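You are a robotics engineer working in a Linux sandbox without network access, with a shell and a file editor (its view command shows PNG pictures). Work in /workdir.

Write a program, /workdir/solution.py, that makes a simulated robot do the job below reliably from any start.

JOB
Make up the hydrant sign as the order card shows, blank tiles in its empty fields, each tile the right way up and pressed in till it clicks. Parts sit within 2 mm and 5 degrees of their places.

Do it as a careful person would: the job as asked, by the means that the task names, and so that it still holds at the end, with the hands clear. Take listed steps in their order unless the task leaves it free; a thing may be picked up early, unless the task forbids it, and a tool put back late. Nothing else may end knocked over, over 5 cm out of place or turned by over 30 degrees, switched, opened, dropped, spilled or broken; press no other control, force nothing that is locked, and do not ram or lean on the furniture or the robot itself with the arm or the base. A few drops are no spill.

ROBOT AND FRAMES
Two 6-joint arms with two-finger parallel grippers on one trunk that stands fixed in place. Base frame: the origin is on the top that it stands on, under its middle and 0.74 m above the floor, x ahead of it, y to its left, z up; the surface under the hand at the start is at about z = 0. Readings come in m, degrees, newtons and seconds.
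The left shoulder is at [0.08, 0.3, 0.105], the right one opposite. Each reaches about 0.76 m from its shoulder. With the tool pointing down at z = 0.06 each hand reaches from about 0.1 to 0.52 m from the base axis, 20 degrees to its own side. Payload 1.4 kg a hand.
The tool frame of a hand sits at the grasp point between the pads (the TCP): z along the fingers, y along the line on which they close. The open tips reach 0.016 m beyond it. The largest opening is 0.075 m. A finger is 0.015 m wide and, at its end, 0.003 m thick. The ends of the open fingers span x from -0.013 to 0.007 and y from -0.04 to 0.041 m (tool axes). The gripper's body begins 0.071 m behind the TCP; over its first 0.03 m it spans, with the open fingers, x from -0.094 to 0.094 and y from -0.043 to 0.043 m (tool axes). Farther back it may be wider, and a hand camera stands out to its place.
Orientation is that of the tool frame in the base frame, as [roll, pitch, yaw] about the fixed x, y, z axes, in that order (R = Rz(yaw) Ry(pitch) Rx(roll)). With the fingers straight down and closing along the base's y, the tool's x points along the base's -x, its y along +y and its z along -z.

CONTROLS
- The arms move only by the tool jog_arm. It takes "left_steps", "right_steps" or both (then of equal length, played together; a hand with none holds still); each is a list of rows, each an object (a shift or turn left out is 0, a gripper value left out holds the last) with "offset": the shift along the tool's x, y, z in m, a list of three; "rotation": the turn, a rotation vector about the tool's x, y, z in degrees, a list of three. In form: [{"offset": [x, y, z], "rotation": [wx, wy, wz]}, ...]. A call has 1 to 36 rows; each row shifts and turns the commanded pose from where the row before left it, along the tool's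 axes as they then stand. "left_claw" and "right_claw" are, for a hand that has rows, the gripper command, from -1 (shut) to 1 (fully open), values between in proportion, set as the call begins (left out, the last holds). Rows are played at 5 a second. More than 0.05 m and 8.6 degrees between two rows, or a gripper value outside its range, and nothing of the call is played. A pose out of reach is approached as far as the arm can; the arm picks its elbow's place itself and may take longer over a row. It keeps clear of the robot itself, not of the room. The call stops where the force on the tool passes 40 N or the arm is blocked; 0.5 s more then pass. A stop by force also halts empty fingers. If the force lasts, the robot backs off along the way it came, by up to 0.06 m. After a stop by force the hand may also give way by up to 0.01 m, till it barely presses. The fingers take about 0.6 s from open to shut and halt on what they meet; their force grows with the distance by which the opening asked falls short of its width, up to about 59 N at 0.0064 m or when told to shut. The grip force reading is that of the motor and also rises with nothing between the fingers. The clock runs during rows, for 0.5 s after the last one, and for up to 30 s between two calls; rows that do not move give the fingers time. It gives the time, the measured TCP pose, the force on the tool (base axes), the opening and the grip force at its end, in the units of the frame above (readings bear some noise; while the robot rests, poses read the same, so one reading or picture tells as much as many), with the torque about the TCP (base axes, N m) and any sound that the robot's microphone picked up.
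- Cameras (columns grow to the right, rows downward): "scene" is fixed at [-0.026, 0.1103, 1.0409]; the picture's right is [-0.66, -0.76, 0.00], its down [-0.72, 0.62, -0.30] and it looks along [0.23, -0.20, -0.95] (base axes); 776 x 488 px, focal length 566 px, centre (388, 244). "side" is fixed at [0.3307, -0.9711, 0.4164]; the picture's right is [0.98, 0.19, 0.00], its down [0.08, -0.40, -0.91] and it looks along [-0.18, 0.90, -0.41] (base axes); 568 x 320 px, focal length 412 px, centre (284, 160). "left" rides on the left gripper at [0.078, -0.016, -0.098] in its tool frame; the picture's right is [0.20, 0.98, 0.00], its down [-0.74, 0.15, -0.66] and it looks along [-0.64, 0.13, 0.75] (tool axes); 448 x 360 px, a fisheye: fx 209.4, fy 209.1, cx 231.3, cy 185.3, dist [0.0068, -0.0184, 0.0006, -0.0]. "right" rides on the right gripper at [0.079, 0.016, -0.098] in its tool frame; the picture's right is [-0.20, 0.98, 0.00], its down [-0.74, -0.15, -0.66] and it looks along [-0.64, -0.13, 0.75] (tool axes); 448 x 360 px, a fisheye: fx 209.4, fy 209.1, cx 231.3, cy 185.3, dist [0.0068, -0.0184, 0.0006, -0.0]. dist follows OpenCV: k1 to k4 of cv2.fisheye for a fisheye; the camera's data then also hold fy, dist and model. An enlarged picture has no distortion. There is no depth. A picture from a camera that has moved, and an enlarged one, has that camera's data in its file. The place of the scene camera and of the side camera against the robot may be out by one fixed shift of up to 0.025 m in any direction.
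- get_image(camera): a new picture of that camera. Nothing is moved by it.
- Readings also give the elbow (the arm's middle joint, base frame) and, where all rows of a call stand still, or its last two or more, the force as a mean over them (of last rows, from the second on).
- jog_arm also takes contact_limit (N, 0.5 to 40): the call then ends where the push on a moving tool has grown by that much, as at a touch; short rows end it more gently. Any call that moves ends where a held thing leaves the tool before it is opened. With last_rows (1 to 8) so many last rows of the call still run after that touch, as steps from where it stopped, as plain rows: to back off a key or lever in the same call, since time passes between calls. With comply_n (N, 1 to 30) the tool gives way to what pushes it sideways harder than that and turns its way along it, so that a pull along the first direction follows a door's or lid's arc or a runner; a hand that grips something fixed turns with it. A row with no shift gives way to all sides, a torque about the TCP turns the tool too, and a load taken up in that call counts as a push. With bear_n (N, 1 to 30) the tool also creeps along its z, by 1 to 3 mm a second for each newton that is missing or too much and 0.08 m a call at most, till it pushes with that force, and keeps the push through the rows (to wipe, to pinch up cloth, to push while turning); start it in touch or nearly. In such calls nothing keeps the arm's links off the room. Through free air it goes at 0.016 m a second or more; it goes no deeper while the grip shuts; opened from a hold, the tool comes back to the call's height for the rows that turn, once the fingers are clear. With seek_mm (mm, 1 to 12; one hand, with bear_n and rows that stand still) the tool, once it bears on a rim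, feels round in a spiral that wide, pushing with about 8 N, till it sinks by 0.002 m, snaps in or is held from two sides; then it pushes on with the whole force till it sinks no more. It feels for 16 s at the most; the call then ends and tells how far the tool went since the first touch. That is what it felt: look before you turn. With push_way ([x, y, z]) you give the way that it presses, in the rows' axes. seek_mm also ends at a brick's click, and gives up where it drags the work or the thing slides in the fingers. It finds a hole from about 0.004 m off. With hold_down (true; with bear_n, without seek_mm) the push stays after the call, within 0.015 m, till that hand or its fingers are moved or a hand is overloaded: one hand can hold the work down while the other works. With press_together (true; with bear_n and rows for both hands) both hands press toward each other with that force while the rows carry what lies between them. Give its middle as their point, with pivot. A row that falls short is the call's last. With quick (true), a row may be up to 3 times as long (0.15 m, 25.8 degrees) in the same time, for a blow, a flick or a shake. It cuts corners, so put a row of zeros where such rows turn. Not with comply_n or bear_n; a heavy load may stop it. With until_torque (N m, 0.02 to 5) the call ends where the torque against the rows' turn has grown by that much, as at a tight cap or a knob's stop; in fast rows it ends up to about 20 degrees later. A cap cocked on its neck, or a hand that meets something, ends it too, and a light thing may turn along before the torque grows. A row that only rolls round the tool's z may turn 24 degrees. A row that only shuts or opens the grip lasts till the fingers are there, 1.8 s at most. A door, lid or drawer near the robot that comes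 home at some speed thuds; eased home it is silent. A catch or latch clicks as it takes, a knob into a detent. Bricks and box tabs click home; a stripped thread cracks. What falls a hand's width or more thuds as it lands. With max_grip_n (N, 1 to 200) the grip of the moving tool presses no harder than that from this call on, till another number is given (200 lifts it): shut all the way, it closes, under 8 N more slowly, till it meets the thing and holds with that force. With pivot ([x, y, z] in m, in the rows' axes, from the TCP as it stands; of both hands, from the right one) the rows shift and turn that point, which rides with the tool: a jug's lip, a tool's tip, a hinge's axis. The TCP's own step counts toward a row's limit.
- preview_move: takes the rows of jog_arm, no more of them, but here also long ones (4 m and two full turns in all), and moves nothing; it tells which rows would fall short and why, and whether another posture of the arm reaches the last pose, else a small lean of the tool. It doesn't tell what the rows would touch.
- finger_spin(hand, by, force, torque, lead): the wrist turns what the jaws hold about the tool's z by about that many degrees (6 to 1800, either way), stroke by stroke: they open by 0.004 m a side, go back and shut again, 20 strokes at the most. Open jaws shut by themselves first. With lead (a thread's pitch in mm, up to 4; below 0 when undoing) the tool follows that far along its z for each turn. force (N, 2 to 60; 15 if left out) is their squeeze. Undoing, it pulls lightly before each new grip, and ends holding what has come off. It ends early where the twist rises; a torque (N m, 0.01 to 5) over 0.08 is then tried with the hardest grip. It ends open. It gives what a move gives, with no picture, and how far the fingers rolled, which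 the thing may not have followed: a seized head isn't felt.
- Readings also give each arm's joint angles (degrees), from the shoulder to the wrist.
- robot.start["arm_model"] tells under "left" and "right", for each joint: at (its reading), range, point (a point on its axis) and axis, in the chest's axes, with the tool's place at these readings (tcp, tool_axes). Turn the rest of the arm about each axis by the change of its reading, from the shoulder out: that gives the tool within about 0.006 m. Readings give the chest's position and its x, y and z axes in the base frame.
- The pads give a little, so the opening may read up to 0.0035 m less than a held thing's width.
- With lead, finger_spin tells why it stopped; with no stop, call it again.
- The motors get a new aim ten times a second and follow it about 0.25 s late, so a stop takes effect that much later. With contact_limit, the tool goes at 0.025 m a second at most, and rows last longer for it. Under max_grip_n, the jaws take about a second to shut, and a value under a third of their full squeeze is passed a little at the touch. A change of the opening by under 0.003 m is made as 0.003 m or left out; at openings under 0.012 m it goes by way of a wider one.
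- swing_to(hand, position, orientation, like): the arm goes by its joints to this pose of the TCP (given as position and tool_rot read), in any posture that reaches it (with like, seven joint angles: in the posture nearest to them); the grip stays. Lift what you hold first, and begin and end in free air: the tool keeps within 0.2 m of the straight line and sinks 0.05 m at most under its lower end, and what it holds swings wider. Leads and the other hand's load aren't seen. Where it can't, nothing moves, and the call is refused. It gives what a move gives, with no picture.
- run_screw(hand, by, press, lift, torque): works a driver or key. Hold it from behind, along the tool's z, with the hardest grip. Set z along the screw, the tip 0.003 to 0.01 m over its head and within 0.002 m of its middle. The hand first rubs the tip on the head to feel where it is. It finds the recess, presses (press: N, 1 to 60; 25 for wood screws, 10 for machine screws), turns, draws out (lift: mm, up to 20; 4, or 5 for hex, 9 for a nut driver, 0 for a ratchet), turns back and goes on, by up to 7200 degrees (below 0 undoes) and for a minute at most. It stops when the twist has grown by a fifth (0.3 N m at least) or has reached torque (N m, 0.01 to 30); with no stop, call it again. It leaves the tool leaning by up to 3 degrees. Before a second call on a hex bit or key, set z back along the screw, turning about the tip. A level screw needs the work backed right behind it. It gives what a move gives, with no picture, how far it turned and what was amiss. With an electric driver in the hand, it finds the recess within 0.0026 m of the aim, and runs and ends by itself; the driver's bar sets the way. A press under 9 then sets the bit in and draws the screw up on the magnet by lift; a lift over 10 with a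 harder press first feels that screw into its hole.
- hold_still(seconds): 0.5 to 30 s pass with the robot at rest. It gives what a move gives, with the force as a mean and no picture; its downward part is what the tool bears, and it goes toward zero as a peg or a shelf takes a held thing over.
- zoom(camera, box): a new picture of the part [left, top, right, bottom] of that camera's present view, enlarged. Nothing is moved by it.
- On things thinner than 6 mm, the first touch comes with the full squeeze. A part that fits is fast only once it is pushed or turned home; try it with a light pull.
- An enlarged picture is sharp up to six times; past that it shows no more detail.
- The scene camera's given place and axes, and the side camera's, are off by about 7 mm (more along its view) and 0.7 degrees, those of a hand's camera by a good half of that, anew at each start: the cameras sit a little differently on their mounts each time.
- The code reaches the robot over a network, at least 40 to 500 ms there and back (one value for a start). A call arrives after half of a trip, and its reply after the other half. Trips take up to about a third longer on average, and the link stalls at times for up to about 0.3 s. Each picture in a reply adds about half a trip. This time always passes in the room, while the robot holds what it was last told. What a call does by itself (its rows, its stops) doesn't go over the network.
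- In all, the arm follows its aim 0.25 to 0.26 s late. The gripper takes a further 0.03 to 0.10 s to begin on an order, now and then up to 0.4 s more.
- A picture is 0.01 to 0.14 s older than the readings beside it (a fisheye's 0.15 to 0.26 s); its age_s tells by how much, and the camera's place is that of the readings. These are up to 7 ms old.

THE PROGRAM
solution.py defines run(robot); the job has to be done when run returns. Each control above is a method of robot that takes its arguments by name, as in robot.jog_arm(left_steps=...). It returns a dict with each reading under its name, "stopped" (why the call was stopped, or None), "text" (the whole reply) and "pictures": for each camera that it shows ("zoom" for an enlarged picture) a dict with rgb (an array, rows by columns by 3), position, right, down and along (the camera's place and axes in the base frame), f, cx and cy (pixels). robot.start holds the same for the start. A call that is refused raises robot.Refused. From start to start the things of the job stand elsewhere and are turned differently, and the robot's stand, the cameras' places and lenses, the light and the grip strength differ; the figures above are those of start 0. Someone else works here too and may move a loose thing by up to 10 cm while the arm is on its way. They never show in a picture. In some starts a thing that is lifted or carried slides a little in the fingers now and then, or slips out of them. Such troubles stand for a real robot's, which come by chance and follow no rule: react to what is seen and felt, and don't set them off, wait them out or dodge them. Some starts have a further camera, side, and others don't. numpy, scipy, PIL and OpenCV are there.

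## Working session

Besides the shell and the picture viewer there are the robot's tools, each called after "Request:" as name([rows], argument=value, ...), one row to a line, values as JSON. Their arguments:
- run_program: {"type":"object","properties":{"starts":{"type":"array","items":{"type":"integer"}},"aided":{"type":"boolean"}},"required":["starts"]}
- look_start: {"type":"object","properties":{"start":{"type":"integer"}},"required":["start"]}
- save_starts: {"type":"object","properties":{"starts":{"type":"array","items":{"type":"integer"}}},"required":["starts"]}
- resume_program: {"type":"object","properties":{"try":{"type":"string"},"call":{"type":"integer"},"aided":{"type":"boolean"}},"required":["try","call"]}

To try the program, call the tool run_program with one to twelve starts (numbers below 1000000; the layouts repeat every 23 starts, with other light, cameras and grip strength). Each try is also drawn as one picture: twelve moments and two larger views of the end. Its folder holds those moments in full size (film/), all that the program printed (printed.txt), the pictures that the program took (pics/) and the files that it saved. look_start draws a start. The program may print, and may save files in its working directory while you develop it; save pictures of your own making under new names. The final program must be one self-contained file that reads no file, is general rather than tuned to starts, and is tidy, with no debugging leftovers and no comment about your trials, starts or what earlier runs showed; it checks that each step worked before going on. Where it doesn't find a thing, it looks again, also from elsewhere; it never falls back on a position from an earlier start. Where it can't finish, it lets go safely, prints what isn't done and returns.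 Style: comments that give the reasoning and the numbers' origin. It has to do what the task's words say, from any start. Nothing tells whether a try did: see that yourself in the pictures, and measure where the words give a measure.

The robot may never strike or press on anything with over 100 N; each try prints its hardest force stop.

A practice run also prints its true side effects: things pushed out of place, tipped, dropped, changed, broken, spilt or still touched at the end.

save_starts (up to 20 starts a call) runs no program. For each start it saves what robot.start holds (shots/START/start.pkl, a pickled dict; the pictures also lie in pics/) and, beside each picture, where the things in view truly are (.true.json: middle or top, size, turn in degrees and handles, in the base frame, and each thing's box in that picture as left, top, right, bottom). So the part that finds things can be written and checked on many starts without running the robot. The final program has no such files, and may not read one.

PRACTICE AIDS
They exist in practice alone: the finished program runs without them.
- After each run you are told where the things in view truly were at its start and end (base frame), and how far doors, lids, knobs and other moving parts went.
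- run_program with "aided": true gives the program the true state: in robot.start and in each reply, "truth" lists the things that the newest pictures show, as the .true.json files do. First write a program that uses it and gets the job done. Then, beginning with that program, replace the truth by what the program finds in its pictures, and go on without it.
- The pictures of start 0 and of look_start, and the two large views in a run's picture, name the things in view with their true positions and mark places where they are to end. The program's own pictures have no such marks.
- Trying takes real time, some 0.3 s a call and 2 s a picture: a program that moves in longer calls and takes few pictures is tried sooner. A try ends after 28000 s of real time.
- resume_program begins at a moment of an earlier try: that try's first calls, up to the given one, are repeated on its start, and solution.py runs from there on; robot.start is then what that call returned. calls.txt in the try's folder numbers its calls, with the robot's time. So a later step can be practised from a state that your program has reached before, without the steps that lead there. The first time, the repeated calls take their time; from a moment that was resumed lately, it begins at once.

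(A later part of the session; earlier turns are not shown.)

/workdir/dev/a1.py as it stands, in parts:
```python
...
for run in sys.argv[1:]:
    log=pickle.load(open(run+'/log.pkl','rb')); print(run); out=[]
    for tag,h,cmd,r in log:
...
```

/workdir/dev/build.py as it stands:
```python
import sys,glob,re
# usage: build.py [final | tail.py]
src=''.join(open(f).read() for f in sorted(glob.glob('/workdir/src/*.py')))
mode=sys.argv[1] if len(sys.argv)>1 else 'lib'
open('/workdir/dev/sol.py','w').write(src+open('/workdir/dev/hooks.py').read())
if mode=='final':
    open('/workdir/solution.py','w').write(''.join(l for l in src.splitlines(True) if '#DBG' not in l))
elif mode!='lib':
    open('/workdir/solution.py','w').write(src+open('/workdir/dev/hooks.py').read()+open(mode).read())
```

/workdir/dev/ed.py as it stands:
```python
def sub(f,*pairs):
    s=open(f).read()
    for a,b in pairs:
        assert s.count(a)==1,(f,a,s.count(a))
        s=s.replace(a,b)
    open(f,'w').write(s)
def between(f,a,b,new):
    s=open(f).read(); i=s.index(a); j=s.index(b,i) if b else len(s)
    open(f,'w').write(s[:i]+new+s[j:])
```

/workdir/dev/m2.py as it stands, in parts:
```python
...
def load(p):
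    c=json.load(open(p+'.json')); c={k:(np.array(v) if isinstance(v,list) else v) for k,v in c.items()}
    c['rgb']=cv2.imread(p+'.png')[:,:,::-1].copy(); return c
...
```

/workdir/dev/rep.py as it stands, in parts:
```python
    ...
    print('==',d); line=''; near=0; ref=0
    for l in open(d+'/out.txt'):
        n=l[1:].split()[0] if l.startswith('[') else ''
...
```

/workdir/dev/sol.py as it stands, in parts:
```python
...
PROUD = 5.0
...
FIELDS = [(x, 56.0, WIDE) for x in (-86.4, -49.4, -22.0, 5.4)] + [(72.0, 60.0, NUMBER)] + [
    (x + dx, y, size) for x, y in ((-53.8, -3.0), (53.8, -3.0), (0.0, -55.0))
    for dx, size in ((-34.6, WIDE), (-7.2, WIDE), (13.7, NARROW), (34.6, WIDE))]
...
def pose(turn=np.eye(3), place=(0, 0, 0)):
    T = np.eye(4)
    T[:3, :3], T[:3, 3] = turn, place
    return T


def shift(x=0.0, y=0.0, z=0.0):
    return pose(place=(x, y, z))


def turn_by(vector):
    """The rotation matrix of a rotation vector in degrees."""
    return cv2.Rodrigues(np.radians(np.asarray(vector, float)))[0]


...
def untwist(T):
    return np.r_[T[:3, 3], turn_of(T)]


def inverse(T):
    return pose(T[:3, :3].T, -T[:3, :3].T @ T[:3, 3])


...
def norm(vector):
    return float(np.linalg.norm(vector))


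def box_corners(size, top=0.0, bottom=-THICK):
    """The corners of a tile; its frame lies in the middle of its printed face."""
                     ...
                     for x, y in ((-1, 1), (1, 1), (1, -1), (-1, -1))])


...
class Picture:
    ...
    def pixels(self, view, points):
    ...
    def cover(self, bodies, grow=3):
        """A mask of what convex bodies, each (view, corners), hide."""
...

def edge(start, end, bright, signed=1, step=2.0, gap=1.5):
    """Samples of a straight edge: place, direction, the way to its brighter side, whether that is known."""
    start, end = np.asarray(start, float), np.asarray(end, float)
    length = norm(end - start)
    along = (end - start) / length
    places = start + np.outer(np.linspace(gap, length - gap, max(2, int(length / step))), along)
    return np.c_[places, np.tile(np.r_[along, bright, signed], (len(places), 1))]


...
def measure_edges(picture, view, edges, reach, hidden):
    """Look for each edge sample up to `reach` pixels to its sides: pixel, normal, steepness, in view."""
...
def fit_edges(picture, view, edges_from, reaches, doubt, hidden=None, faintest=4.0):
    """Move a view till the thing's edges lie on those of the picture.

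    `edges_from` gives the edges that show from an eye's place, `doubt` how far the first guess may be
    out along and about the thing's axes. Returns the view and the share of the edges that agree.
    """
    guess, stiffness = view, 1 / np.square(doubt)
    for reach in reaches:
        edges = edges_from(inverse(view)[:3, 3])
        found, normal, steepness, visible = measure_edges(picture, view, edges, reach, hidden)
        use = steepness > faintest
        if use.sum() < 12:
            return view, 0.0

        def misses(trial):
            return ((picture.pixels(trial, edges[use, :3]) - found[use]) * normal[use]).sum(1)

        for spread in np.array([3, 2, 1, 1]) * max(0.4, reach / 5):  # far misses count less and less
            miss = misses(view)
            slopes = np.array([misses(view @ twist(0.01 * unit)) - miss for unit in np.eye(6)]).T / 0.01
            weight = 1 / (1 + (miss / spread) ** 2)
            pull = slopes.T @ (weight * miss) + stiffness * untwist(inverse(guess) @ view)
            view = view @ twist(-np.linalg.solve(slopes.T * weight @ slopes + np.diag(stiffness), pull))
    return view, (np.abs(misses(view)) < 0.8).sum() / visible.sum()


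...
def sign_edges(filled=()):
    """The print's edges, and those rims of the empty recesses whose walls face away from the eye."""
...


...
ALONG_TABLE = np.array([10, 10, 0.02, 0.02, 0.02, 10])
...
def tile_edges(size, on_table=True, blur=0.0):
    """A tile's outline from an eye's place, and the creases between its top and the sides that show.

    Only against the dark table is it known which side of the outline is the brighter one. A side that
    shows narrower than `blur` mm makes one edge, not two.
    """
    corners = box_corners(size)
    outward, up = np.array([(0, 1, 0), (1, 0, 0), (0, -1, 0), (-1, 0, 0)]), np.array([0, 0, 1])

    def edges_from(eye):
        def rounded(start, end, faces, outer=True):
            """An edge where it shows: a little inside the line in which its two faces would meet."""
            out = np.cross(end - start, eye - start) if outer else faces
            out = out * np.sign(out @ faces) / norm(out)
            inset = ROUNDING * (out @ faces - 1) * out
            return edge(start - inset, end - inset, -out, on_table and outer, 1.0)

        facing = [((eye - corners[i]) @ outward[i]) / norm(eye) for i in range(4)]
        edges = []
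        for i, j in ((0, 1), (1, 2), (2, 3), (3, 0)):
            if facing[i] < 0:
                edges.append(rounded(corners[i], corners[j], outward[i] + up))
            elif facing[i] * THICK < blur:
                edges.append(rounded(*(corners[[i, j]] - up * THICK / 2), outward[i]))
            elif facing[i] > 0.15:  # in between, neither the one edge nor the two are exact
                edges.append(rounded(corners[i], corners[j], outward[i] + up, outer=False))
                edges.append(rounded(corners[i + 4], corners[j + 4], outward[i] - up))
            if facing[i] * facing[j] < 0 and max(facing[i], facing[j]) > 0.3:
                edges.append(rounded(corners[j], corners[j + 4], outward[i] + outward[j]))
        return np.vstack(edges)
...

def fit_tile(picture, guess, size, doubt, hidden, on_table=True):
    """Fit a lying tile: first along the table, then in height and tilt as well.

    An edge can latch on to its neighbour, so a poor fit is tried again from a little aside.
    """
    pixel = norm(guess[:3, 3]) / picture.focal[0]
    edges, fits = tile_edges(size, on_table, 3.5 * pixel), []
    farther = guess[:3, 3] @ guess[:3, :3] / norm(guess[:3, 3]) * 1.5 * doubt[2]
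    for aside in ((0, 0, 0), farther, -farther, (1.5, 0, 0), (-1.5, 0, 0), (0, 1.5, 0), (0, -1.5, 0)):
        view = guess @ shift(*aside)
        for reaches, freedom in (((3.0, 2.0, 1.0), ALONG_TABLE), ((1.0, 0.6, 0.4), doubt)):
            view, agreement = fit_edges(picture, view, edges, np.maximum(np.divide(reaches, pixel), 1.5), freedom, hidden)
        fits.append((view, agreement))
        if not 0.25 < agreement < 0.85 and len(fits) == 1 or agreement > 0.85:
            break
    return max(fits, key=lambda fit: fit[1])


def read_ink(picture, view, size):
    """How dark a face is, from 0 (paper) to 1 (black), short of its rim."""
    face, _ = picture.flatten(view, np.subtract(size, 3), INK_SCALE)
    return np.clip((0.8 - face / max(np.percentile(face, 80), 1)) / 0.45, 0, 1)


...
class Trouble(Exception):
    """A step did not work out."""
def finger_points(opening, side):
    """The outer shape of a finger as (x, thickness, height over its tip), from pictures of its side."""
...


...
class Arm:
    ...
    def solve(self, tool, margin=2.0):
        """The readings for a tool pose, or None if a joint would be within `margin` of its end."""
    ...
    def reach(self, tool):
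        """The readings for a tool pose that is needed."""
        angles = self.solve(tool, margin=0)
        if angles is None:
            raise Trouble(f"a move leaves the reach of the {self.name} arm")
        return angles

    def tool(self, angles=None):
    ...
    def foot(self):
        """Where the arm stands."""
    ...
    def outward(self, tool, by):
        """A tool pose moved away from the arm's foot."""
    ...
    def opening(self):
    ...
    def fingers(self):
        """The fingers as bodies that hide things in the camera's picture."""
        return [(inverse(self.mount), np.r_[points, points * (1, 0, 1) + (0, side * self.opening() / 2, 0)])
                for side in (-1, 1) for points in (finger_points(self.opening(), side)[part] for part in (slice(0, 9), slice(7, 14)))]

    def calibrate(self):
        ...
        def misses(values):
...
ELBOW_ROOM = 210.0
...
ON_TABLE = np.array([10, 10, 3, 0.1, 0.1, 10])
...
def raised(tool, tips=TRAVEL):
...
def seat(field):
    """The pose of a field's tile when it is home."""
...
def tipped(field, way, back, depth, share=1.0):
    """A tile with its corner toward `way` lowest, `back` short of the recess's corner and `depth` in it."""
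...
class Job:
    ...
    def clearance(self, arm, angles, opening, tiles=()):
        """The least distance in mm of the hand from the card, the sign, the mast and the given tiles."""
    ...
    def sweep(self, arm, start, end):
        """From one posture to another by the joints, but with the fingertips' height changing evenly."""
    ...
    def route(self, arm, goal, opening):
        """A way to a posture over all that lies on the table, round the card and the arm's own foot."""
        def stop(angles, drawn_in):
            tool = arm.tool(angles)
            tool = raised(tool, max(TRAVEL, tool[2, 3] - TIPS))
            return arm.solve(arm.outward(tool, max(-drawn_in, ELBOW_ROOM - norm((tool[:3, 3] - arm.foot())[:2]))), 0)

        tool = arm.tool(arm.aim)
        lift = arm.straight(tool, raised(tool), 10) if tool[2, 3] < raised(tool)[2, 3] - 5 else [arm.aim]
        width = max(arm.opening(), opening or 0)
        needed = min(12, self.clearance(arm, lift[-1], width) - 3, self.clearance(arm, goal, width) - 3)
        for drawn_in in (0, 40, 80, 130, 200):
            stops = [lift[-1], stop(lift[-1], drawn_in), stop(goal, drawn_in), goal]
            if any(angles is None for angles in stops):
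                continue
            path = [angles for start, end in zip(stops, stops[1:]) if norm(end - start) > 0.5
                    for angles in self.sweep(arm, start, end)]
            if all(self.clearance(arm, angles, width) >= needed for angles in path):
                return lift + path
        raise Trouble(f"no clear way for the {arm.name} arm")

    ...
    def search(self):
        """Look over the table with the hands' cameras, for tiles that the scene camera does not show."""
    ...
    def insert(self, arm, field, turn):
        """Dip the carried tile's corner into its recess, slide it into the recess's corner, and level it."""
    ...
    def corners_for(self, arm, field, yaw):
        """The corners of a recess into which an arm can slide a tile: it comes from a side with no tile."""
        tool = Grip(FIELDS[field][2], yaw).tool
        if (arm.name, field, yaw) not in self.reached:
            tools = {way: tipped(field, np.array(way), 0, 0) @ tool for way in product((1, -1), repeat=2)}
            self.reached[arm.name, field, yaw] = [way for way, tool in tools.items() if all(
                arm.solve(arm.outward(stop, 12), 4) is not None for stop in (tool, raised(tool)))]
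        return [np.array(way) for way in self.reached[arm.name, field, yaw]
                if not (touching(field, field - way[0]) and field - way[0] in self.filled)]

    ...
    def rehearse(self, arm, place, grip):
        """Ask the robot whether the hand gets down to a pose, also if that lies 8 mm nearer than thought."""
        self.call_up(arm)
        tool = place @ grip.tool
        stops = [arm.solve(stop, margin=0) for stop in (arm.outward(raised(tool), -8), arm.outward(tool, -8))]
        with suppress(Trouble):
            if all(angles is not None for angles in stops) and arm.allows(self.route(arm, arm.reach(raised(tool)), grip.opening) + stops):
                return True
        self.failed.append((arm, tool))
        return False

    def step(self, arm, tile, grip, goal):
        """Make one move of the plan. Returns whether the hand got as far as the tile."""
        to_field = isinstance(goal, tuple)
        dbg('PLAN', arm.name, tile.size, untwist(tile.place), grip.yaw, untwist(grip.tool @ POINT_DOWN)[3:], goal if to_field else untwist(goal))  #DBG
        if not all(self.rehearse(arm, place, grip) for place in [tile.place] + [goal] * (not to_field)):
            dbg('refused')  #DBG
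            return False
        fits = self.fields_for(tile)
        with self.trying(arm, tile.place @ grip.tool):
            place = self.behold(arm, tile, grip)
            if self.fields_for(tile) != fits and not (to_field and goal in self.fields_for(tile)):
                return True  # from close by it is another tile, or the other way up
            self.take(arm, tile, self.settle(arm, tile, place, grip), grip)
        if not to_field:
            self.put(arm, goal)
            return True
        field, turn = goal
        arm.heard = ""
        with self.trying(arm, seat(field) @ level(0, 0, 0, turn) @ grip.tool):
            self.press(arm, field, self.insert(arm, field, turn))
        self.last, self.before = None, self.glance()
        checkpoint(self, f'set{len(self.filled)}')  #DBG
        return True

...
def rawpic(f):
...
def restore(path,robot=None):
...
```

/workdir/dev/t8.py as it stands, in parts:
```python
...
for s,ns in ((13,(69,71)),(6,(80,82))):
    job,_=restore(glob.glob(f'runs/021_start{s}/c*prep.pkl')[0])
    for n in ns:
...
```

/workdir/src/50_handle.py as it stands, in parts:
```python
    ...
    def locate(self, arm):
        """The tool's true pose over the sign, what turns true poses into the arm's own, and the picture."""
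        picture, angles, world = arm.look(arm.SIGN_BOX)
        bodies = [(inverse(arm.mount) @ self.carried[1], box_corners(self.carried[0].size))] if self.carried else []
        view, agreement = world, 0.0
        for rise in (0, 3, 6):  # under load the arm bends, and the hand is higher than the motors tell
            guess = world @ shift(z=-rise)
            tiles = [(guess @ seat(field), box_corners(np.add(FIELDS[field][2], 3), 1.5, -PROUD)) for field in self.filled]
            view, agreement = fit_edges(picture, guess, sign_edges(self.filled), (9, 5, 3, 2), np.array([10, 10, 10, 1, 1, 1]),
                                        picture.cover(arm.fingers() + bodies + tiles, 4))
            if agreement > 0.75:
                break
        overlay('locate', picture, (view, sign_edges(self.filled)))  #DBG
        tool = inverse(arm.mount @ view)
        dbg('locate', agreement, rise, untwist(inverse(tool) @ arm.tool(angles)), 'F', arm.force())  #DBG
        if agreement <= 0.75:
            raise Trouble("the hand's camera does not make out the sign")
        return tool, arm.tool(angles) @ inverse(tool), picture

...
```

View /tmp/m.jpg

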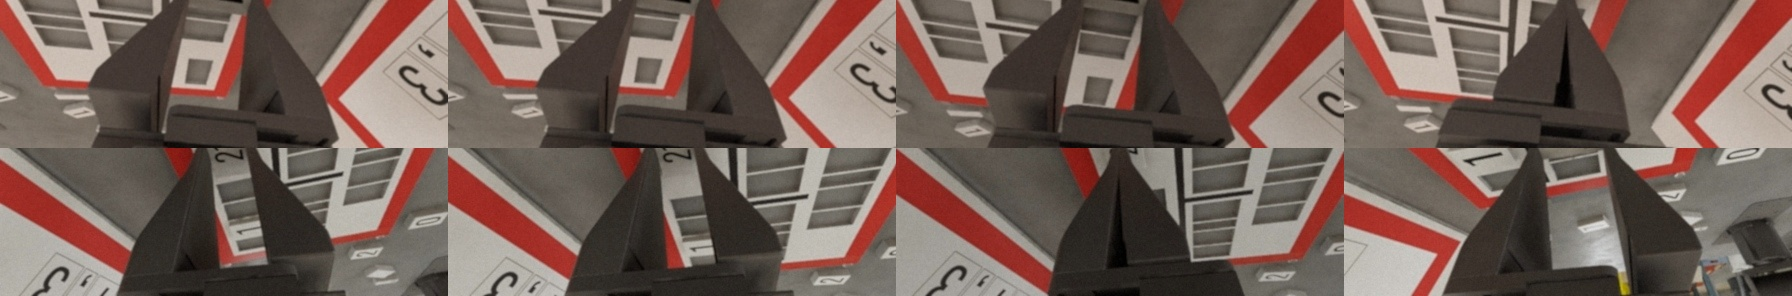

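```bash
cd /workdir; cp -r src src_021; python3 - <<'E'
import sys; sys.path.insert(0,'dev')
from ed import *
sub('src/30_arm.py',
('''        """The readings for a tool pose that is needed."""
        angles = self.solve(tool, margin=0)
        if angles is None:
            raise Trouble(f"a move leaves the reach of the {self.name} arm")
        return angles
''','''        """The readings for a tool pose. Far out the wrist does not bend enough, so there the fingers point a little outward."""
        axis = np.cross(self.outward(tool, 1)[:3, 3] - tool[:3, 3], (0, 0, 1))
        for lean in range(13):
            angles = self.solve(pose(turn_by(lean * axis) @ tool[:3, :3], tool[:3, 3]), margin=0.5)
            if angles is not None:
                return angles
        raise Trouble(f"a move leaves the reach of the {self.name} arm")
'''),
('''        """The fingers as bodies that hide things in the camera's picture."""
        return [(inverse(self.mount), np.r_[points, points * (1, 0, 1) + (0, side * self.opening() / 2, 0)])
                for side in (-1, 1) for points in (finger_points(self.opening(), side)[part] for part in (slice(0, 9), slice(7, 14)))]
''','''        """The fingers' ends, their roots and the racks between them, as bodies that hide things in the camera's picture."""
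        bodies = [np.array(list(product((-94, 4), (-45, 45), (-60, -75))))]
        for side, part in product((-1, 1), (slice(0, 9), slice(7, 14))):
            outer = finger_points(self.opening(), side)[part]
            bodies.append(np.r_[outer, outer * (1, 0, 1) + (0, side * self.opening() / 2, 0)])
        return [(inverse(self.mount), corners) for corners in bodies]
'''))
sub('src/40_job.py',
('''            return arm.solve(arm.outward(tool, max(-drawn_in, ELBOW_ROOM - norm((tool[:3, 3] - arm.foot())[:2]))), 0)''',
'''            return arm.reach(arm.outward(tool, max(-drawn_in, ELBOW_ROOM - norm((tool[:3, 3] - arm.foot())[:2]))))'''),
('''            stops = [lift[-1], stop(lift[-1], drawn_in), stop(goal, drawn_in), goal]
            if any(angles is None for angles in stops):
                continue
            path = [angles for start, end in zip(stops, stops[1:]) if norm(end - start) > 0.5
                    for angles in self.sweep(arm, start, end)]
            if all(self.clearance(arm, angles, width) >= needed for angles in path):
                return lift + path
''','''            with suppress(Trouble):
                stops = [lift[-1], stop(lift[-1], drawn_in), stop(goal, drawn_in), goal]
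                path = [angles for start, end in zip(stops, stops[1:]) if norm(end - start) > 0.5
                        for angles in self.sweep(arm, start, end)]
                if all(self.clearance(arm, angles, width) >= needed for angles in path):
                    return lift + path
'''))
sub('src/60_plan.py',
('''            tools = {way: tipped(field, np.array(way), 0, 0) @ tool for way in product((1, -1), repeat=2)}
            self.reached[arm.name, field, yaw] = [way for way, tool in tools.items() if all(
                arm.solve(arm.outward(stop, 12), 4) is not None for stop in (tool, raised(tool)))]
''','''            self.reached[arm.name, field, yaw] = [way for way in product((1, -1), repeat=2) if all(
                arm.solve(shift(z=10) @ arm.outward(tipped(field, np.array(way), 0, 0, share) @ tool, 12), 4) is not None
                for share in (0, 1))]
'''))
E
python3 dev/build.py lib
cat > dev/replay.py <<'E'
import sys,glob,re; sys.path.insert(0,'dev')
from sol import *
def cases(pattern,kind):
    for run in sorted(glob.glob(pattern)):
        cs=glob.glob(run+'/c*prep.pkl')
        if not cs: continue
        job,_=restore(cs[0]); log={e[0]:e for e in pickle.load(open(run+'/log.pkl','rb'))}
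        lines=open(run+'/out.txt').read().splitlines(); arm=None; held=None
        for ln in lines:
            m=re.match(r'\[(\d+) \d+s\] (\w+) ?(.*)',ln)
            if not m: continue
            n,w,rest=int(m[1]),m[2],m[3]
            if w=='PLAN':
                arm=job.arms[rest.startswith('right')]; size=eval(rest[rest.index('('):rest.index(')')+1]); held=None
                g=re.search(r'\((\d+), (\d+)\)$',rest); field=int(g[1]) if g else None
                yaw=int(re.search(r'\] (\d+) \[',rest)[1])
            if w=='checkpoint' and rest.startswith('set'): job.filled=set(restore(f'{run}/c{n:04d}_{rest}.pkl')[0].filled)
            if w=='held' and arm is not None: held=arm.mount@rawpic(f'{run}/r{n:04d}_held.pkl')[1][0]
            if w==kind and arm is not None:
                k=max(i for i in log if i<=n and arm.name+'_width' in log[i][3]); arm.reply=log[k][3]
                picture,views=rawpic(f'{run}/r{n:04d}_{kind}.pkl')
                angles=arm.angles(picture.camera@inverse(arm.given_mount)); world=inverse(arm.tool(angles)@arm.mount)
                yield dict(run=run,n=n,job=job,arm=arm,picture=picture,view=views[0] if views else None,views=views,world=world,size=size,held=held,field=field,rest=rest,yaw=yaw)
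E
cat > dev/t9.py <<'E'
from replay import *
rows=[]
for c in cases('runs/02[01]_start*','locate'):
    job,arm,picture,world=c['job'],c['arm'],c['picture'],c['world']
    filled=set(job.filled); bodies=[]
    if arm.opening()<5: filled.add(c['field'])
    else: bodies=[(inverse(arm.mount)@c['held'],box_corners(c['size']))]
    res=[]
    for rise in (0,3,6):
        guess=world@shift(z=-rise)
        tiles=[(guess@seat(f),box_corners(np.add(FIELDS[f][2],2),1,-PROUD)) for f in filled]
        hidden=picture.cover(arm.fingers()+bodies+tiles,4); view=guess
        for reaches,doubt in (((9,5),(10,10,10,.02,.02,.02)),((3,2,2),(10,10,10,.5,.5,.5))):
            view,a=fit_edges(picture,view,sign_edges(filled),reaches,np.array(doubt),hidden)
        res.append((a,untwist(arm.mount@c['view']@inverse(arm.mount@view)),untwist(arm.mount@view@inverse(arm.mount@world))))
    old=float(c['rest'].split()[0]); a,d,e=res[0]
    rows.append([old,a,norm(d[:3]),norm(d[3:]),*np.abs(e)])
    if a<0.9 or norm(d[:3])>0.5 or norm(d[3:])>0.4: print(c['run'],c['n'],old,[round(r[0],2) for r in res],d,e)
print(np.percentile(rows,(0,1,10,50,90,99,100),axis=0))
E
cd dev; cd ..; PYTHONPATH=dev python3 dev/t9.py
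```

```text
Traceback (most recent call last):
  File "/workdir/dev/t9.py", line 1, in <module>
    from replay import *
  File "/workdir/dev/replay.py", line 2, in <module>
    from sol import *
  File "/workdir/dev/sol.py", line 5, in <module>
    import cv2
ModuleNotFoundError: No module named 'cv2'
```

```bash
cd /workdir; python3 dev/t9.py
```

```text
Traceback (most recent call last):
  File "/workdir/dev/t9.py", line 3, in <module>
    for c in cases('runs/02[01]_start*','locate'):
             ~~~~~^^^^^^^^^^^^^^^^^^^^^^^^^^^^^^^
  File "/workdir/dev/replay.py", line 7, in cases
    job,_=restore(cs[0]); log={e[0]:e for e in pickle.load(open(run+'/log.pkl','rb'))}
                                                           ~~~~^^^^^^^^^^^^^^^^^^^^^
FileNotFoundError: [Errno 2] No such file or directory: 'runs/020_start0/log.pkl'
```

```bash
cd /workdir; sed -i "s/if not cs: continue/if not cs or not glob.glob(run+'\/log.pkl'): continue/" dev/replay.py; python3 dev/t9.py
```

```text
runs/021_start19 543 0.73 [np.float64(1.0), np.float64(1.0), np.float64(1.0)] [-0.76  0.44  0.82  0.87  2.27  0.5 ] [ 1.51 -2.77 -0.2   0.52 -0.06 -0.34]
[[0.73 0.97 0.   0.   0.   0.   0.   0.   0.   0.  ]
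 [0.9  0.99 0.   0.   0.02 0.01 0.01 0.   0.   0.01]
 [1.   1.   0.   0.   0.13 0.08 0.07 0.02 0.03 0.03]
 [1.   1.   0.01 0.01 0.9  0.59 0.37 0.1  0.19 0.13]
 [1.   1.   0.05 0.07 2.19 2.51 0.81 0.52 0.4  0.21]
 [1.   1.   0.14 0.17 3.26 3.62 1.49 0.64 0.57 0.34]
 [1.   1.   1.2  2.48 3.81 4.03 1.92 0.71 0.67 0.46]]
```

```bash
cd /workdir; python3 - <<'E'
import sys; sys.path.insert(0,'dev')
from ed import *
sub('src/50_handle.py',
('''        view, agreement = world, 0.0
        for rise in (0, 3, 6):  # under load the arm bends, and the hand is higher than the motors tell
            guess = world @ shift(z=-rise)
            tiles = [(guess @ seat(field), box_corners(np.add(FIELDS[field][2], 3), 1.5, -PROUD)) for field in self.filled]
            view, agreement = fit_edges(picture, guess, sign_edges(self.filled), (9, 5, 3, 2), np.array([10, 10, 10, 1, 1, 1]),
                                        picture.cover(arm.fingers() + bodies + tiles, 4))
            if agreement > 0.75:
                break
''','''        for rise in (0, 3, 6):  # under load the arm bends, and the hand is higher than the motors tell
            view = world @ shift(z=-rise)
            tiles = [(view @ seat(field), box_corners(np.add(FIELDS[field][2], 2), 1, -PROUD)) for field in self.filled]
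            hidden = picture.cover(arm.fingers() + bodies + tiles, 4)
            # The motors tell the tilt well. Left free at first, it would let far rims latch on to their neighbours.
            for reaches, tilt in (((9, 5), 0.02), ((3, 2, 2), 0.5)):
                view, agreement = fit_edges(picture, view, sign_edges(self.filled), reaches, np.repeat((10, tilt), 3), hidden)
            if agreement > 0.8:
                break
'''),("if agreement <= 0.75:","if agreement <= 0.8:"))
E
python3 dev/build.py lib
cat > dev/t10.py <<'E'
from replay import *
import time
def fit2(picture, guess, size, doubt, hidden, on_table=True):
    pixel = norm(guess[:3, 3]) / picture.focal[0]
    edges, fits = tile_edges(size, on_table, 3.5 * pixel), []
    farther = guess[:3, 3] @ guess[:3, :3] / norm(guess[:3, 3]) * doubt[2]
    for aside in ((0, 0, 0), farther, -farther, 2*farther,-2*farther,(1.5, 0, 0), (-1.5, 0, 0), (0, 1.5, 0), (0, -1.5, 0)):
        view = guess @ shift(*aside)
        for reaches, freedom in (((3.0, 2.0, 1.0), ALONG_TABLE), ((1.0, 0.6, 0.4), doubt)):
            view, agreement = fit_edges(picture, view, edges, np.maximum(np.divide(reaches, pixel), 1.5), freedom, hidden)
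        fits.append((view, agreement))
        if agreement > 0.95 or len(fits)==1 and agreement<0.25: break
    return max(fits, key=lambda fit: fit[1])
rows=[]; prev=None
for c in cases('runs/02[01]_start*','near'):
    arm,picture,world=c['arm'],c['picture'],c['world']
    old=inverse(world)@c['view']
    hidden=picture.cover(arm.fingers(),4)
    res=[]
    for f in (fit_tile,fit2):
        zs=[]; t=time.time()
        for dz in (-3,3):
            eye=inverse(world)[:3,3]; ray=(old[:3,3]-eye); g=pose(place=ray/ray[2]*dz+(0.8,0.8,0))@old
            v,a=f(picture,world@g,c['size'],ON_TABLE,hidden); zs+=[(inverse(world)@v)[2,3],a]
        res+=zs
    rows.append([abs(res[0]-res[2]),abs(res[4]-res[6]),res[1],res[5],(time.time()-t)/2])
    if abs(res[4]-res[6])>0.8 or abs(res[4]-old[2,3])>0.8: print(c['run'][5:],c['n'],c['size'],c['yaw'],round(old[2,3],1),np.round(res,2))
print(len(rows)); print(np.percentile(rows,(0,1,10,50,90,99,100),axis=0))
E
python3 dev/t10.py | tail -50
```

```text
020_start1 724 (25.0, 38.0) 180 -2.5 [-13.12   1.    -2.46   0.58 -13.11   1.    -2.46   0.58]
020_start1 726 (25.0, 38.0) 180 -2.0 [-13.37   1.    -1.91   0.58 -13.36   1.    -1.91   0.58]
020_start1 728 (25.0, 38.0) 180 -2.1 [-13.26   1.    -2.12   0.58 -13.25   1.    -2.1    0.58]
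020_start1 730 (25.0, 38.0) 180 -2.0 [-13.49   1.    -1.92   0.58 -13.48   1.    -1.92   0.58]
020_start1 732 (25.0, 38.0) 180 -2.0 [-13.2    1.    -1.94   0.57 -13.2    1.    -2.     0.58]
020_start1 734 (25.0, 38.0) 180 -2.2 [-13.52   1.    -2.14   0.58 -13.51   1.    -2.14   0.58]
020_start1 736 (25.0, 38.0) 180 -2.2 [-13.34   1.    -2.14   0.57 -13.33   1.    -2.2    0.58]
020_start13 388 (12.0, 38.0) 90 -7.4 [ -4.17   0.88  -3.74   0.88 -12.24   0.89  -3.77   0.88]
020_start13 535 (25.0, 38.0) 0 -6.3 [-6.27  0.62 -1.23  0.73 -6.27  0.62 -1.23  0.73]
020_start13 537 (25.0, 38.0) 0 -5.8 [-6.06  0.59 -0.71  0.66 -6.01  0.59 -0.71  0.66]
020_start13 539 (25.0, 38.0) 0 -6.1 [-6.25  0.64 -1.28  0.74 -6.25  0.64 -1.28  0.74]
020_start13 541 (25.0, 38.0) 0 -5.8 [-5.94  0.6  -1.06  0.65 -5.94  0.6  -1.    0.65]
020_start13 543 (25.0, 38.0) 0 -6.3 [-6.4   0.64 -1.48  0.69 -6.4   0.64 -1.48  0.69]
020_start13 545 (25.0, 38.0) 0 -5.7 [-5.77  0.64 -5.6   0.64 -5.77  0.64 -0.88  0.68]
020_start13 547 (25.0, 38.0) 0 -6.1 [-6.32  0.6  -1.33  0.72 -6.32  0.6  -1.33  0.72]
020_start13 551 (25.0, 38.0) 0 -6.2 [-6.43  0.6  -1.42  0.71 -6.43  0.6  -1.42  0.71]
021_start13 220 (12.0, 38.0) 90 -10.8 [-14.62   0.86  -9.5    0.86 -11.84   0.89  -5.91   0.95]
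241
[[ 0.    0.    0.59  0.59  0.01]
 [ 0.01  0.    0.6   0.6   0.01]
 [ 0.02  0.01  0.75  0.75  0.01]
 [ 0.03  0.03  0.88  0.88  0.11]
 [ 0.33  0.35  0.99  0.99  0.12]
 [11.33 11.3   1.    1.    0.12]
 [11.57 11.56  1.    1.    0.12]]
```

```bash
cd /workdir; diff -rq src src_021; cat > dev/t11.py <<'E'
from replay import *
out=[]
for c in cases('runs/02[01]_start13','near'):
    if (c['run'][5:8],c['n']) not in (('021',202),('021',208),('020',388),('020',535)): continue
    arm,picture,world,size=c['arm'],c['picture'],c['world'],c['size']
    old=inverse(world)@c['view']; hidden=picture.cover(arm.fingers(),4)
    pixel = norm(c['view'][:3, 3]) / picture.focal[0]; edges=tile_edges(size,True,3.5*pixel)
    eye=inverse(world)[:3,3]; ray=(old[:3,3]-eye); res=[]
    for dz in (-6,-3,0,2,4,6,8,11):
        view=world@pose(place=ray/ray[2]*dz)@old
        for reaches, freedom in (((3.0, 2.0, 1.0), ALONG_TABLE), ((1.0, 0.6, 0.4), ON_TABLE)):
            view, a = fit_edges(picture, view, edges, np.maximum(np.divide(reaches, pixel), 1.5), freedom, hidden)
        res.append((a,view))
    print(c['run'],c['n'],[(round((inverse(world)@v)[2,3],1).item(),round(a,2).item()) for a,v in res])
    a,view=max(res,key=lambda r:r[0]); e=edges(inverse(view)[:3,3]); f,nn,st,vis=measure_edges(picture,view,e,2,hidden); u=picture.pixels(view,e[:,:3])
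    ok=(st>4)&(np.abs(((u-f)*nn).sum(1))<0.8); k=1.3
    im=cv2.resize(picture.rgb[...,::-1].copy(),None,fx=k,fy=k,interpolation=cv2.INTER_CUBIC); im=np.clip(im*1.4,0,255).astype(np.uint8)
    for p,o,v in zip(u,ok,vis): cv2.circle(im,tuple(((p+.5)*k).astype(int).tolist()),1,(255,200,0) if not v else (0,255,0) if o else (255,0,255),-1)
    out.append(im[:480,90:480])
cv2.imwrite('/tmp/m.jpg',np.hstack(out))
E
python3 dev/t11.py
```

```text
Files src/30_arm.py and src_021/30_arm.py differ
Files src/40_job.py and src_021/40_job.py differ
Files src/50_handle.py and src_021/50_handle.py differ
Files src/60_plan.py and src_021/60_plan.py differ
runs/020_start13 388 [(-4.1, 0.88), (-5.9, 0.77), (-5.2, 0.8), (-4.7, 0.79), (-4.3, 0.79), (-3.7, 0.88), (-3.5, 0.69), (-3.5, 0.69)]
runs/020_start13 535 [(-6.6, 0.54), (-6.4, 0.55), (-6.2, 0.55), (-1.2, 0.7), (-1.2, 0.7), (-1.2, 0.71), (-1.2, 0.73), (1.6, 0.58)]
runs/021_start13 202 [(-11.9, 0.89), (-11.8, 0.89), (-11.7, 0.89), (-11.6, 0.89), (-11.5, 0.89), (-5.7, 0.63), (-5.7, 0.66), (-1.8, 0.78)]
runs/021_start13 208 [(-11.1, 0.89), (-10.9, 0.89), (-10.8, 0.89), (-10.7, 0.89), (-5.3, 0.64), (-5.1, 0.65), (-5.0, 0.65), (-2.3, 0.77)]
```

View /tmp/m.jpg

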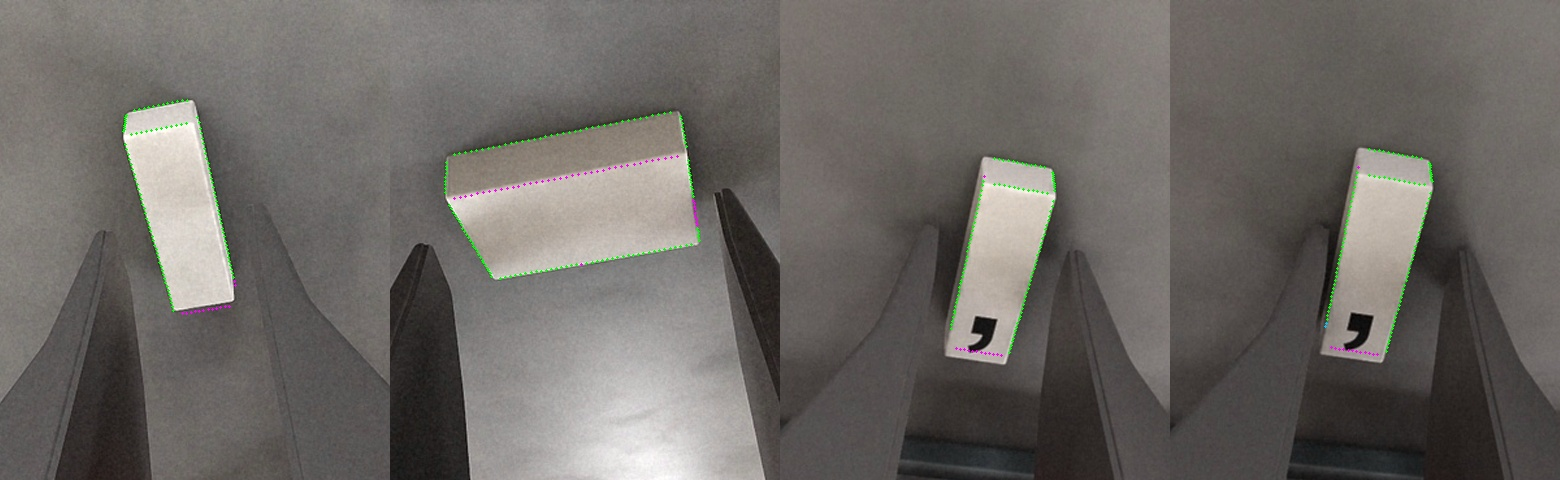

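```bash
cd /workdir; cat > dev/t10.py <<'E'
from replay import *
import sol,time
oe=sol.edge
def eq(start,end,bright,signed=1,step=2.0,gap=1.5):
    L=norm(np.subtract(end,start))
    return oe(start,end,bright,signed,(L/24.01 if L>10 else 1.0) if step==1.0 else step,gap)
def make(r1,r2,asides,thr):
  def fit2(picture, guess, size, doubt, hidden, on_table=True):
    pixel = norm(guess[:3, 3]) / picture.focal[0]
    edges, fits = tile_edges(size, on_table, 3.5 * pixel), []
    farther = guess[:3, 3] @ guess[:3, :3] / norm(guess[:3, 3]) * doubt[2]
    for k in asides:
        view = guess @ shift(*(k*farther))
        for reaches, freedom in ((r1, ALONG_TABLE), (r2, doubt)):
            view, agreement = fit_edges(picture, view, edges, np.maximum(np.divide(reaches, pixel), 1.5), freedom, hidden)
        fits.append((view, agreement))
        if agreement > thr: break
    return max(fits, key=lambda fit: fit[1])
  return fit2
C=[dict(c,hidden=c['picture'].cover(c['arm'].fingers(),4)) for c in cases('runs/02[01]_start*','near')]
for name,e,f in (('old',oe,fit_tile),('eq 2.5 1.5 1',eq,make((3,),(2.5,1.5,1),(0,),2)),('eq 3 2.5 2',eq,make((3,),(3,2.5,2),(0,),2)),('3 2.5 2',oe,make((3,),(3,2.5,2),(0,),2)),('eq 3 2 1.5',eq,make((3,),(3,2,1.5),(0,),2))):
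    sol.edge=e; rows=[]; spec=[]
    for c in C:
        world=c['world']; old=inverse(world)@c['view']; eye=inverse(world)[:3,3]; ray=old[:3,3]-eye; zs=[]
        if c['run'].endswith('020_start1') and 720<c['n']<740: old=pose(place=ray/ray[2]*-11)@old
        for dz in (-5,0,5):
            v,a=f(c['picture'],world@pose(place=ray/ray[2]*dz+(0.8,0.8,0))@old,c['size'],ON_TABLE,c['hidden']); zs.append((inverse(world)@v)[2,3])
        rows.append([np.ptp(zs),zs[1]-old[2,3],a])
        if (c['run'][5:],c['n']) in (('021_start13',202),('021_start13',208),('020_start13',388),('020_start13',535)): spec+=zs
    rows=np.array(rows); print(name,'split',(rows[:,0]>0.7).sum(),'dz',np.percentile(rows[:,1],(5,25,50,75,95)),'a',np.percentile(rows[:,2],(0,5,50)),np.round(spec,1))
E
python3 dev/t10.py
```

```text
old split 20 dz [-0.34 -0.02 -0.01 -0.    0.28] a [0.57 0.72 0.87] [ -4.1  -5.2  -3.8  -6.4  -1.2  -1.2 -11.9 -11.7 -11.4 -11.  -10.8 -10.7]
eq 2.5 1.5 1 split 18 dz [-0.51 -0.14 -0.06 -0.01  4.94] a [0.4  0.62 0.91] [ -7.2  -7.1  -7.   -1.4  -1.4  -1.3 -12.5  -6.   -5.9 -11.2  -5.8  -5.8]
eq 3 2.5 2 split 4 dz [-0.55 -0.16 -0.06 -0.    4.82] a [0.42 0.58 0.94] [-7.  -7.  -7.  -1.4 -1.4 -1.4 -6.2 -6.1 -6.1 -6.  -5.9 -5.9]
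3 2.5 2 split 5 dz [-0.45 -0.08 -0.02  0.04  4.42] a [0.39 0.5  0.95] [-6.4 -6.3 -6.2 -1.3 -1.3 -1.3 -7.9 -7.3 -6.8 -6.1 -6.  -6. ]
eq 3 2 1.5 split 4 dz [-0.52 -0.15 -0.06 -0.    4.89] a [0.47 0.62 0.93] [-7.1 -7.  -7.  -1.4 -1.4 -1.3 -6.1 -6.  -6.  -5.9 -5.9 -5.9]
```

```bash
cd /workdir; python3 - <<'E'
import sys; sys.path.insert(0,'dev')
from ed import *
sub('src/20_vision.py',
('''def edge(start, end, bright, signed=1, step=2.0, gap=1.5):
    """Samples of a straight edge: place, direction, the way to its brighter side, whether that is known."""
    start, end = np.asarray(start, float), np.asarray(end, float)
    length = norm(end - start)
    along = (end - start) / length
    places = start + np.outer(np.linspace(gap, length - gap, max(2, int(length / step))), along)
''','''def edge(start, end, bright, signed=1, count=None):
    """Samples of a straight edge, one every 2 mm unless counted, and 1.5 mm short of the corners.

    Each is a place, the edge's direction, the way to its brighter side, and whether that side is known.
    """
    length = norm(end - start)
    along = (end - start) / length
    places = start + np.outer(np.linspace(1.5, length - 1.5, count or max(2, int(length / 2))), along)
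'''),
('''    return view, (np.abs(misses(view)) < 0.8).sum() / visible.sum()''',
'''    return view, (np.abs(misses(view)) < 0.4 * reaches[-1]).sum() / visible.sum()'''),
('''        def rounded(start, end, faces, outer=True):''','''        def rounded(start, end, faces, outer=True, count=24):'''),
('''on_table and outer, 1.0)''','''on_table and outer, count)'''),
('''rounded(corners[j], corners[j + 4], outward[i] + outward[j]))''','''rounded(corners[j], corners[j + 4], outward[i] + outward[j], count=8))'''),
('''    shows narrower than `blur` mm makes one edge, not two.
''','''    shows narrower than `blur` mm makes one edge, not two. Long and short edges get as many samples:
    light and shade shift an edge as a whole, so its length makes it no surer.
'''))
between('src/20_vision.py','def fit_tile(','def read_ink(','''def fit_tile(picture, guess, size, doubt, hidden, on_table=True):
    """Fit a lying tile: first along the table, then in height and tilt as well.

    An edge can latch on to its neighbour, so a poor fit is tried again from nearer and farther.
    """
    pixel, blur = norm(guess[:3, 3]) / picture.focal[0], 3.5
    edges, fits = tile_edges(size, on_table, blur * pixel), []
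    farther = guess[:3, 3] @ guess[:3, :3] / norm(guess[:3, 3]) * 2 * doubt[2]
    for aside in (0 * farther, farther, -farther):
        view = guess @ shift(*aside)
        for reaches, freedom in (((3.0,), ALONG_TABLE), ((3.0, 2.0, 1.5), doubt)):
            view, agreement = fit_edges(picture, view, edges, np.maximum(np.divide(reaches, pixel), blur), freedom, hidden)
        fits.append((view, agreement))
        if agreement > 0.9:
            break
    return max(fits, key=lambda fit: fit[1])


''')
E
python3 dev/build.py lib
cat > dev/t10.py <<'E'
from replay import *
import sol,time
C=[dict(c,hidden=c['picture'].cover(c['arm'].fingers(),4)) for c in cases('runs/02[01]_start*','near')]
rows=[]
for c in C:
    world=c['world']; old=inverse(world)@c['view']; eye=inverse(world)[:3,3]; ray=old[:3,3]-eye; zs=[]
    if c['run'].endswith('020_start1') and 720<c['n']<740: old=pose(place=ray/ray[2]*-11)@old
    for dz in (-5,0,5):
        v,a=fit_tile(c['picture'],world@pose(place=ray/ray[2]*dz+(0.8,0.8,0))@old,c['size'],ON_TABLE,c['hidden']); zs.append((inverse(world)@v)[2,3])
    rows.append([np.ptp(zs),zs[1]-old[2,3],a])
    if np.ptp(zs)>0.7 or a<0.8: print(c['run'],c['n'],c['size'],c['yaw'],np.round(zs,1),round(a,2))
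rows=np.array(rows); print('split',(rows[:,0]>0.7).sum(),'dz',np.percentile(rows[:,1],(5,25,50,75,95)),'a',np.percentile(rows[:,2],(0,5,50)))
# held
rows=[]
for c in cases('runs/021_start*','held'):
    arm,picture=c['arm'],c['picture']; over=picture.focal[0]>500
    doubt = np.array([0.5, 0.2, 0.5, 0.3, 1, 0.3] if over else [0.2, 0.1, 0.2, 0.2, 0.5, 0.2])
    v,a=fit_edges(picture,c['view'],tile_edges(c['size'],over),(8,5,3,2) if over else (5,3,2),doubt,picture.cover(arm.fingers(),7 if over else 4))
    rows.append([over,float(c['rest'].split()[0]),a,*np.abs(untwist(inverse(c['view'])@v))])
print(np.percentile(rows,(0,5,50,95,100),axis=0))
E
python3 dev/t10.py
```

```text
runs/020_start19 514 (25.0, 38.0) 270 [-14.1  -9.    1.4] 0.96
runs/020_start19 516 (25.0, 38.0) 270 [-9.7 -9.7  0.8] 0.96
split 2 dz [-0.52 -0.16 -0.06  0.    4.89] a [0.81 0.98 1.  ]
[[0.   0.59 0.59 0.   0.   0.   0.   0.01 0.  ]
 [0.   0.67 0.64 0.   0.   0.   0.   0.02 0.  ]
 [0.   0.93 0.93 0.02 0.01 0.03 0.01 0.1  0.02]
 [1.   1.   1.   0.2  0.06 0.32 0.05 0.45 0.06]
 [1.   1.   1.   0.24 0.13 0.39 0.12 0.73 0.16]]
```

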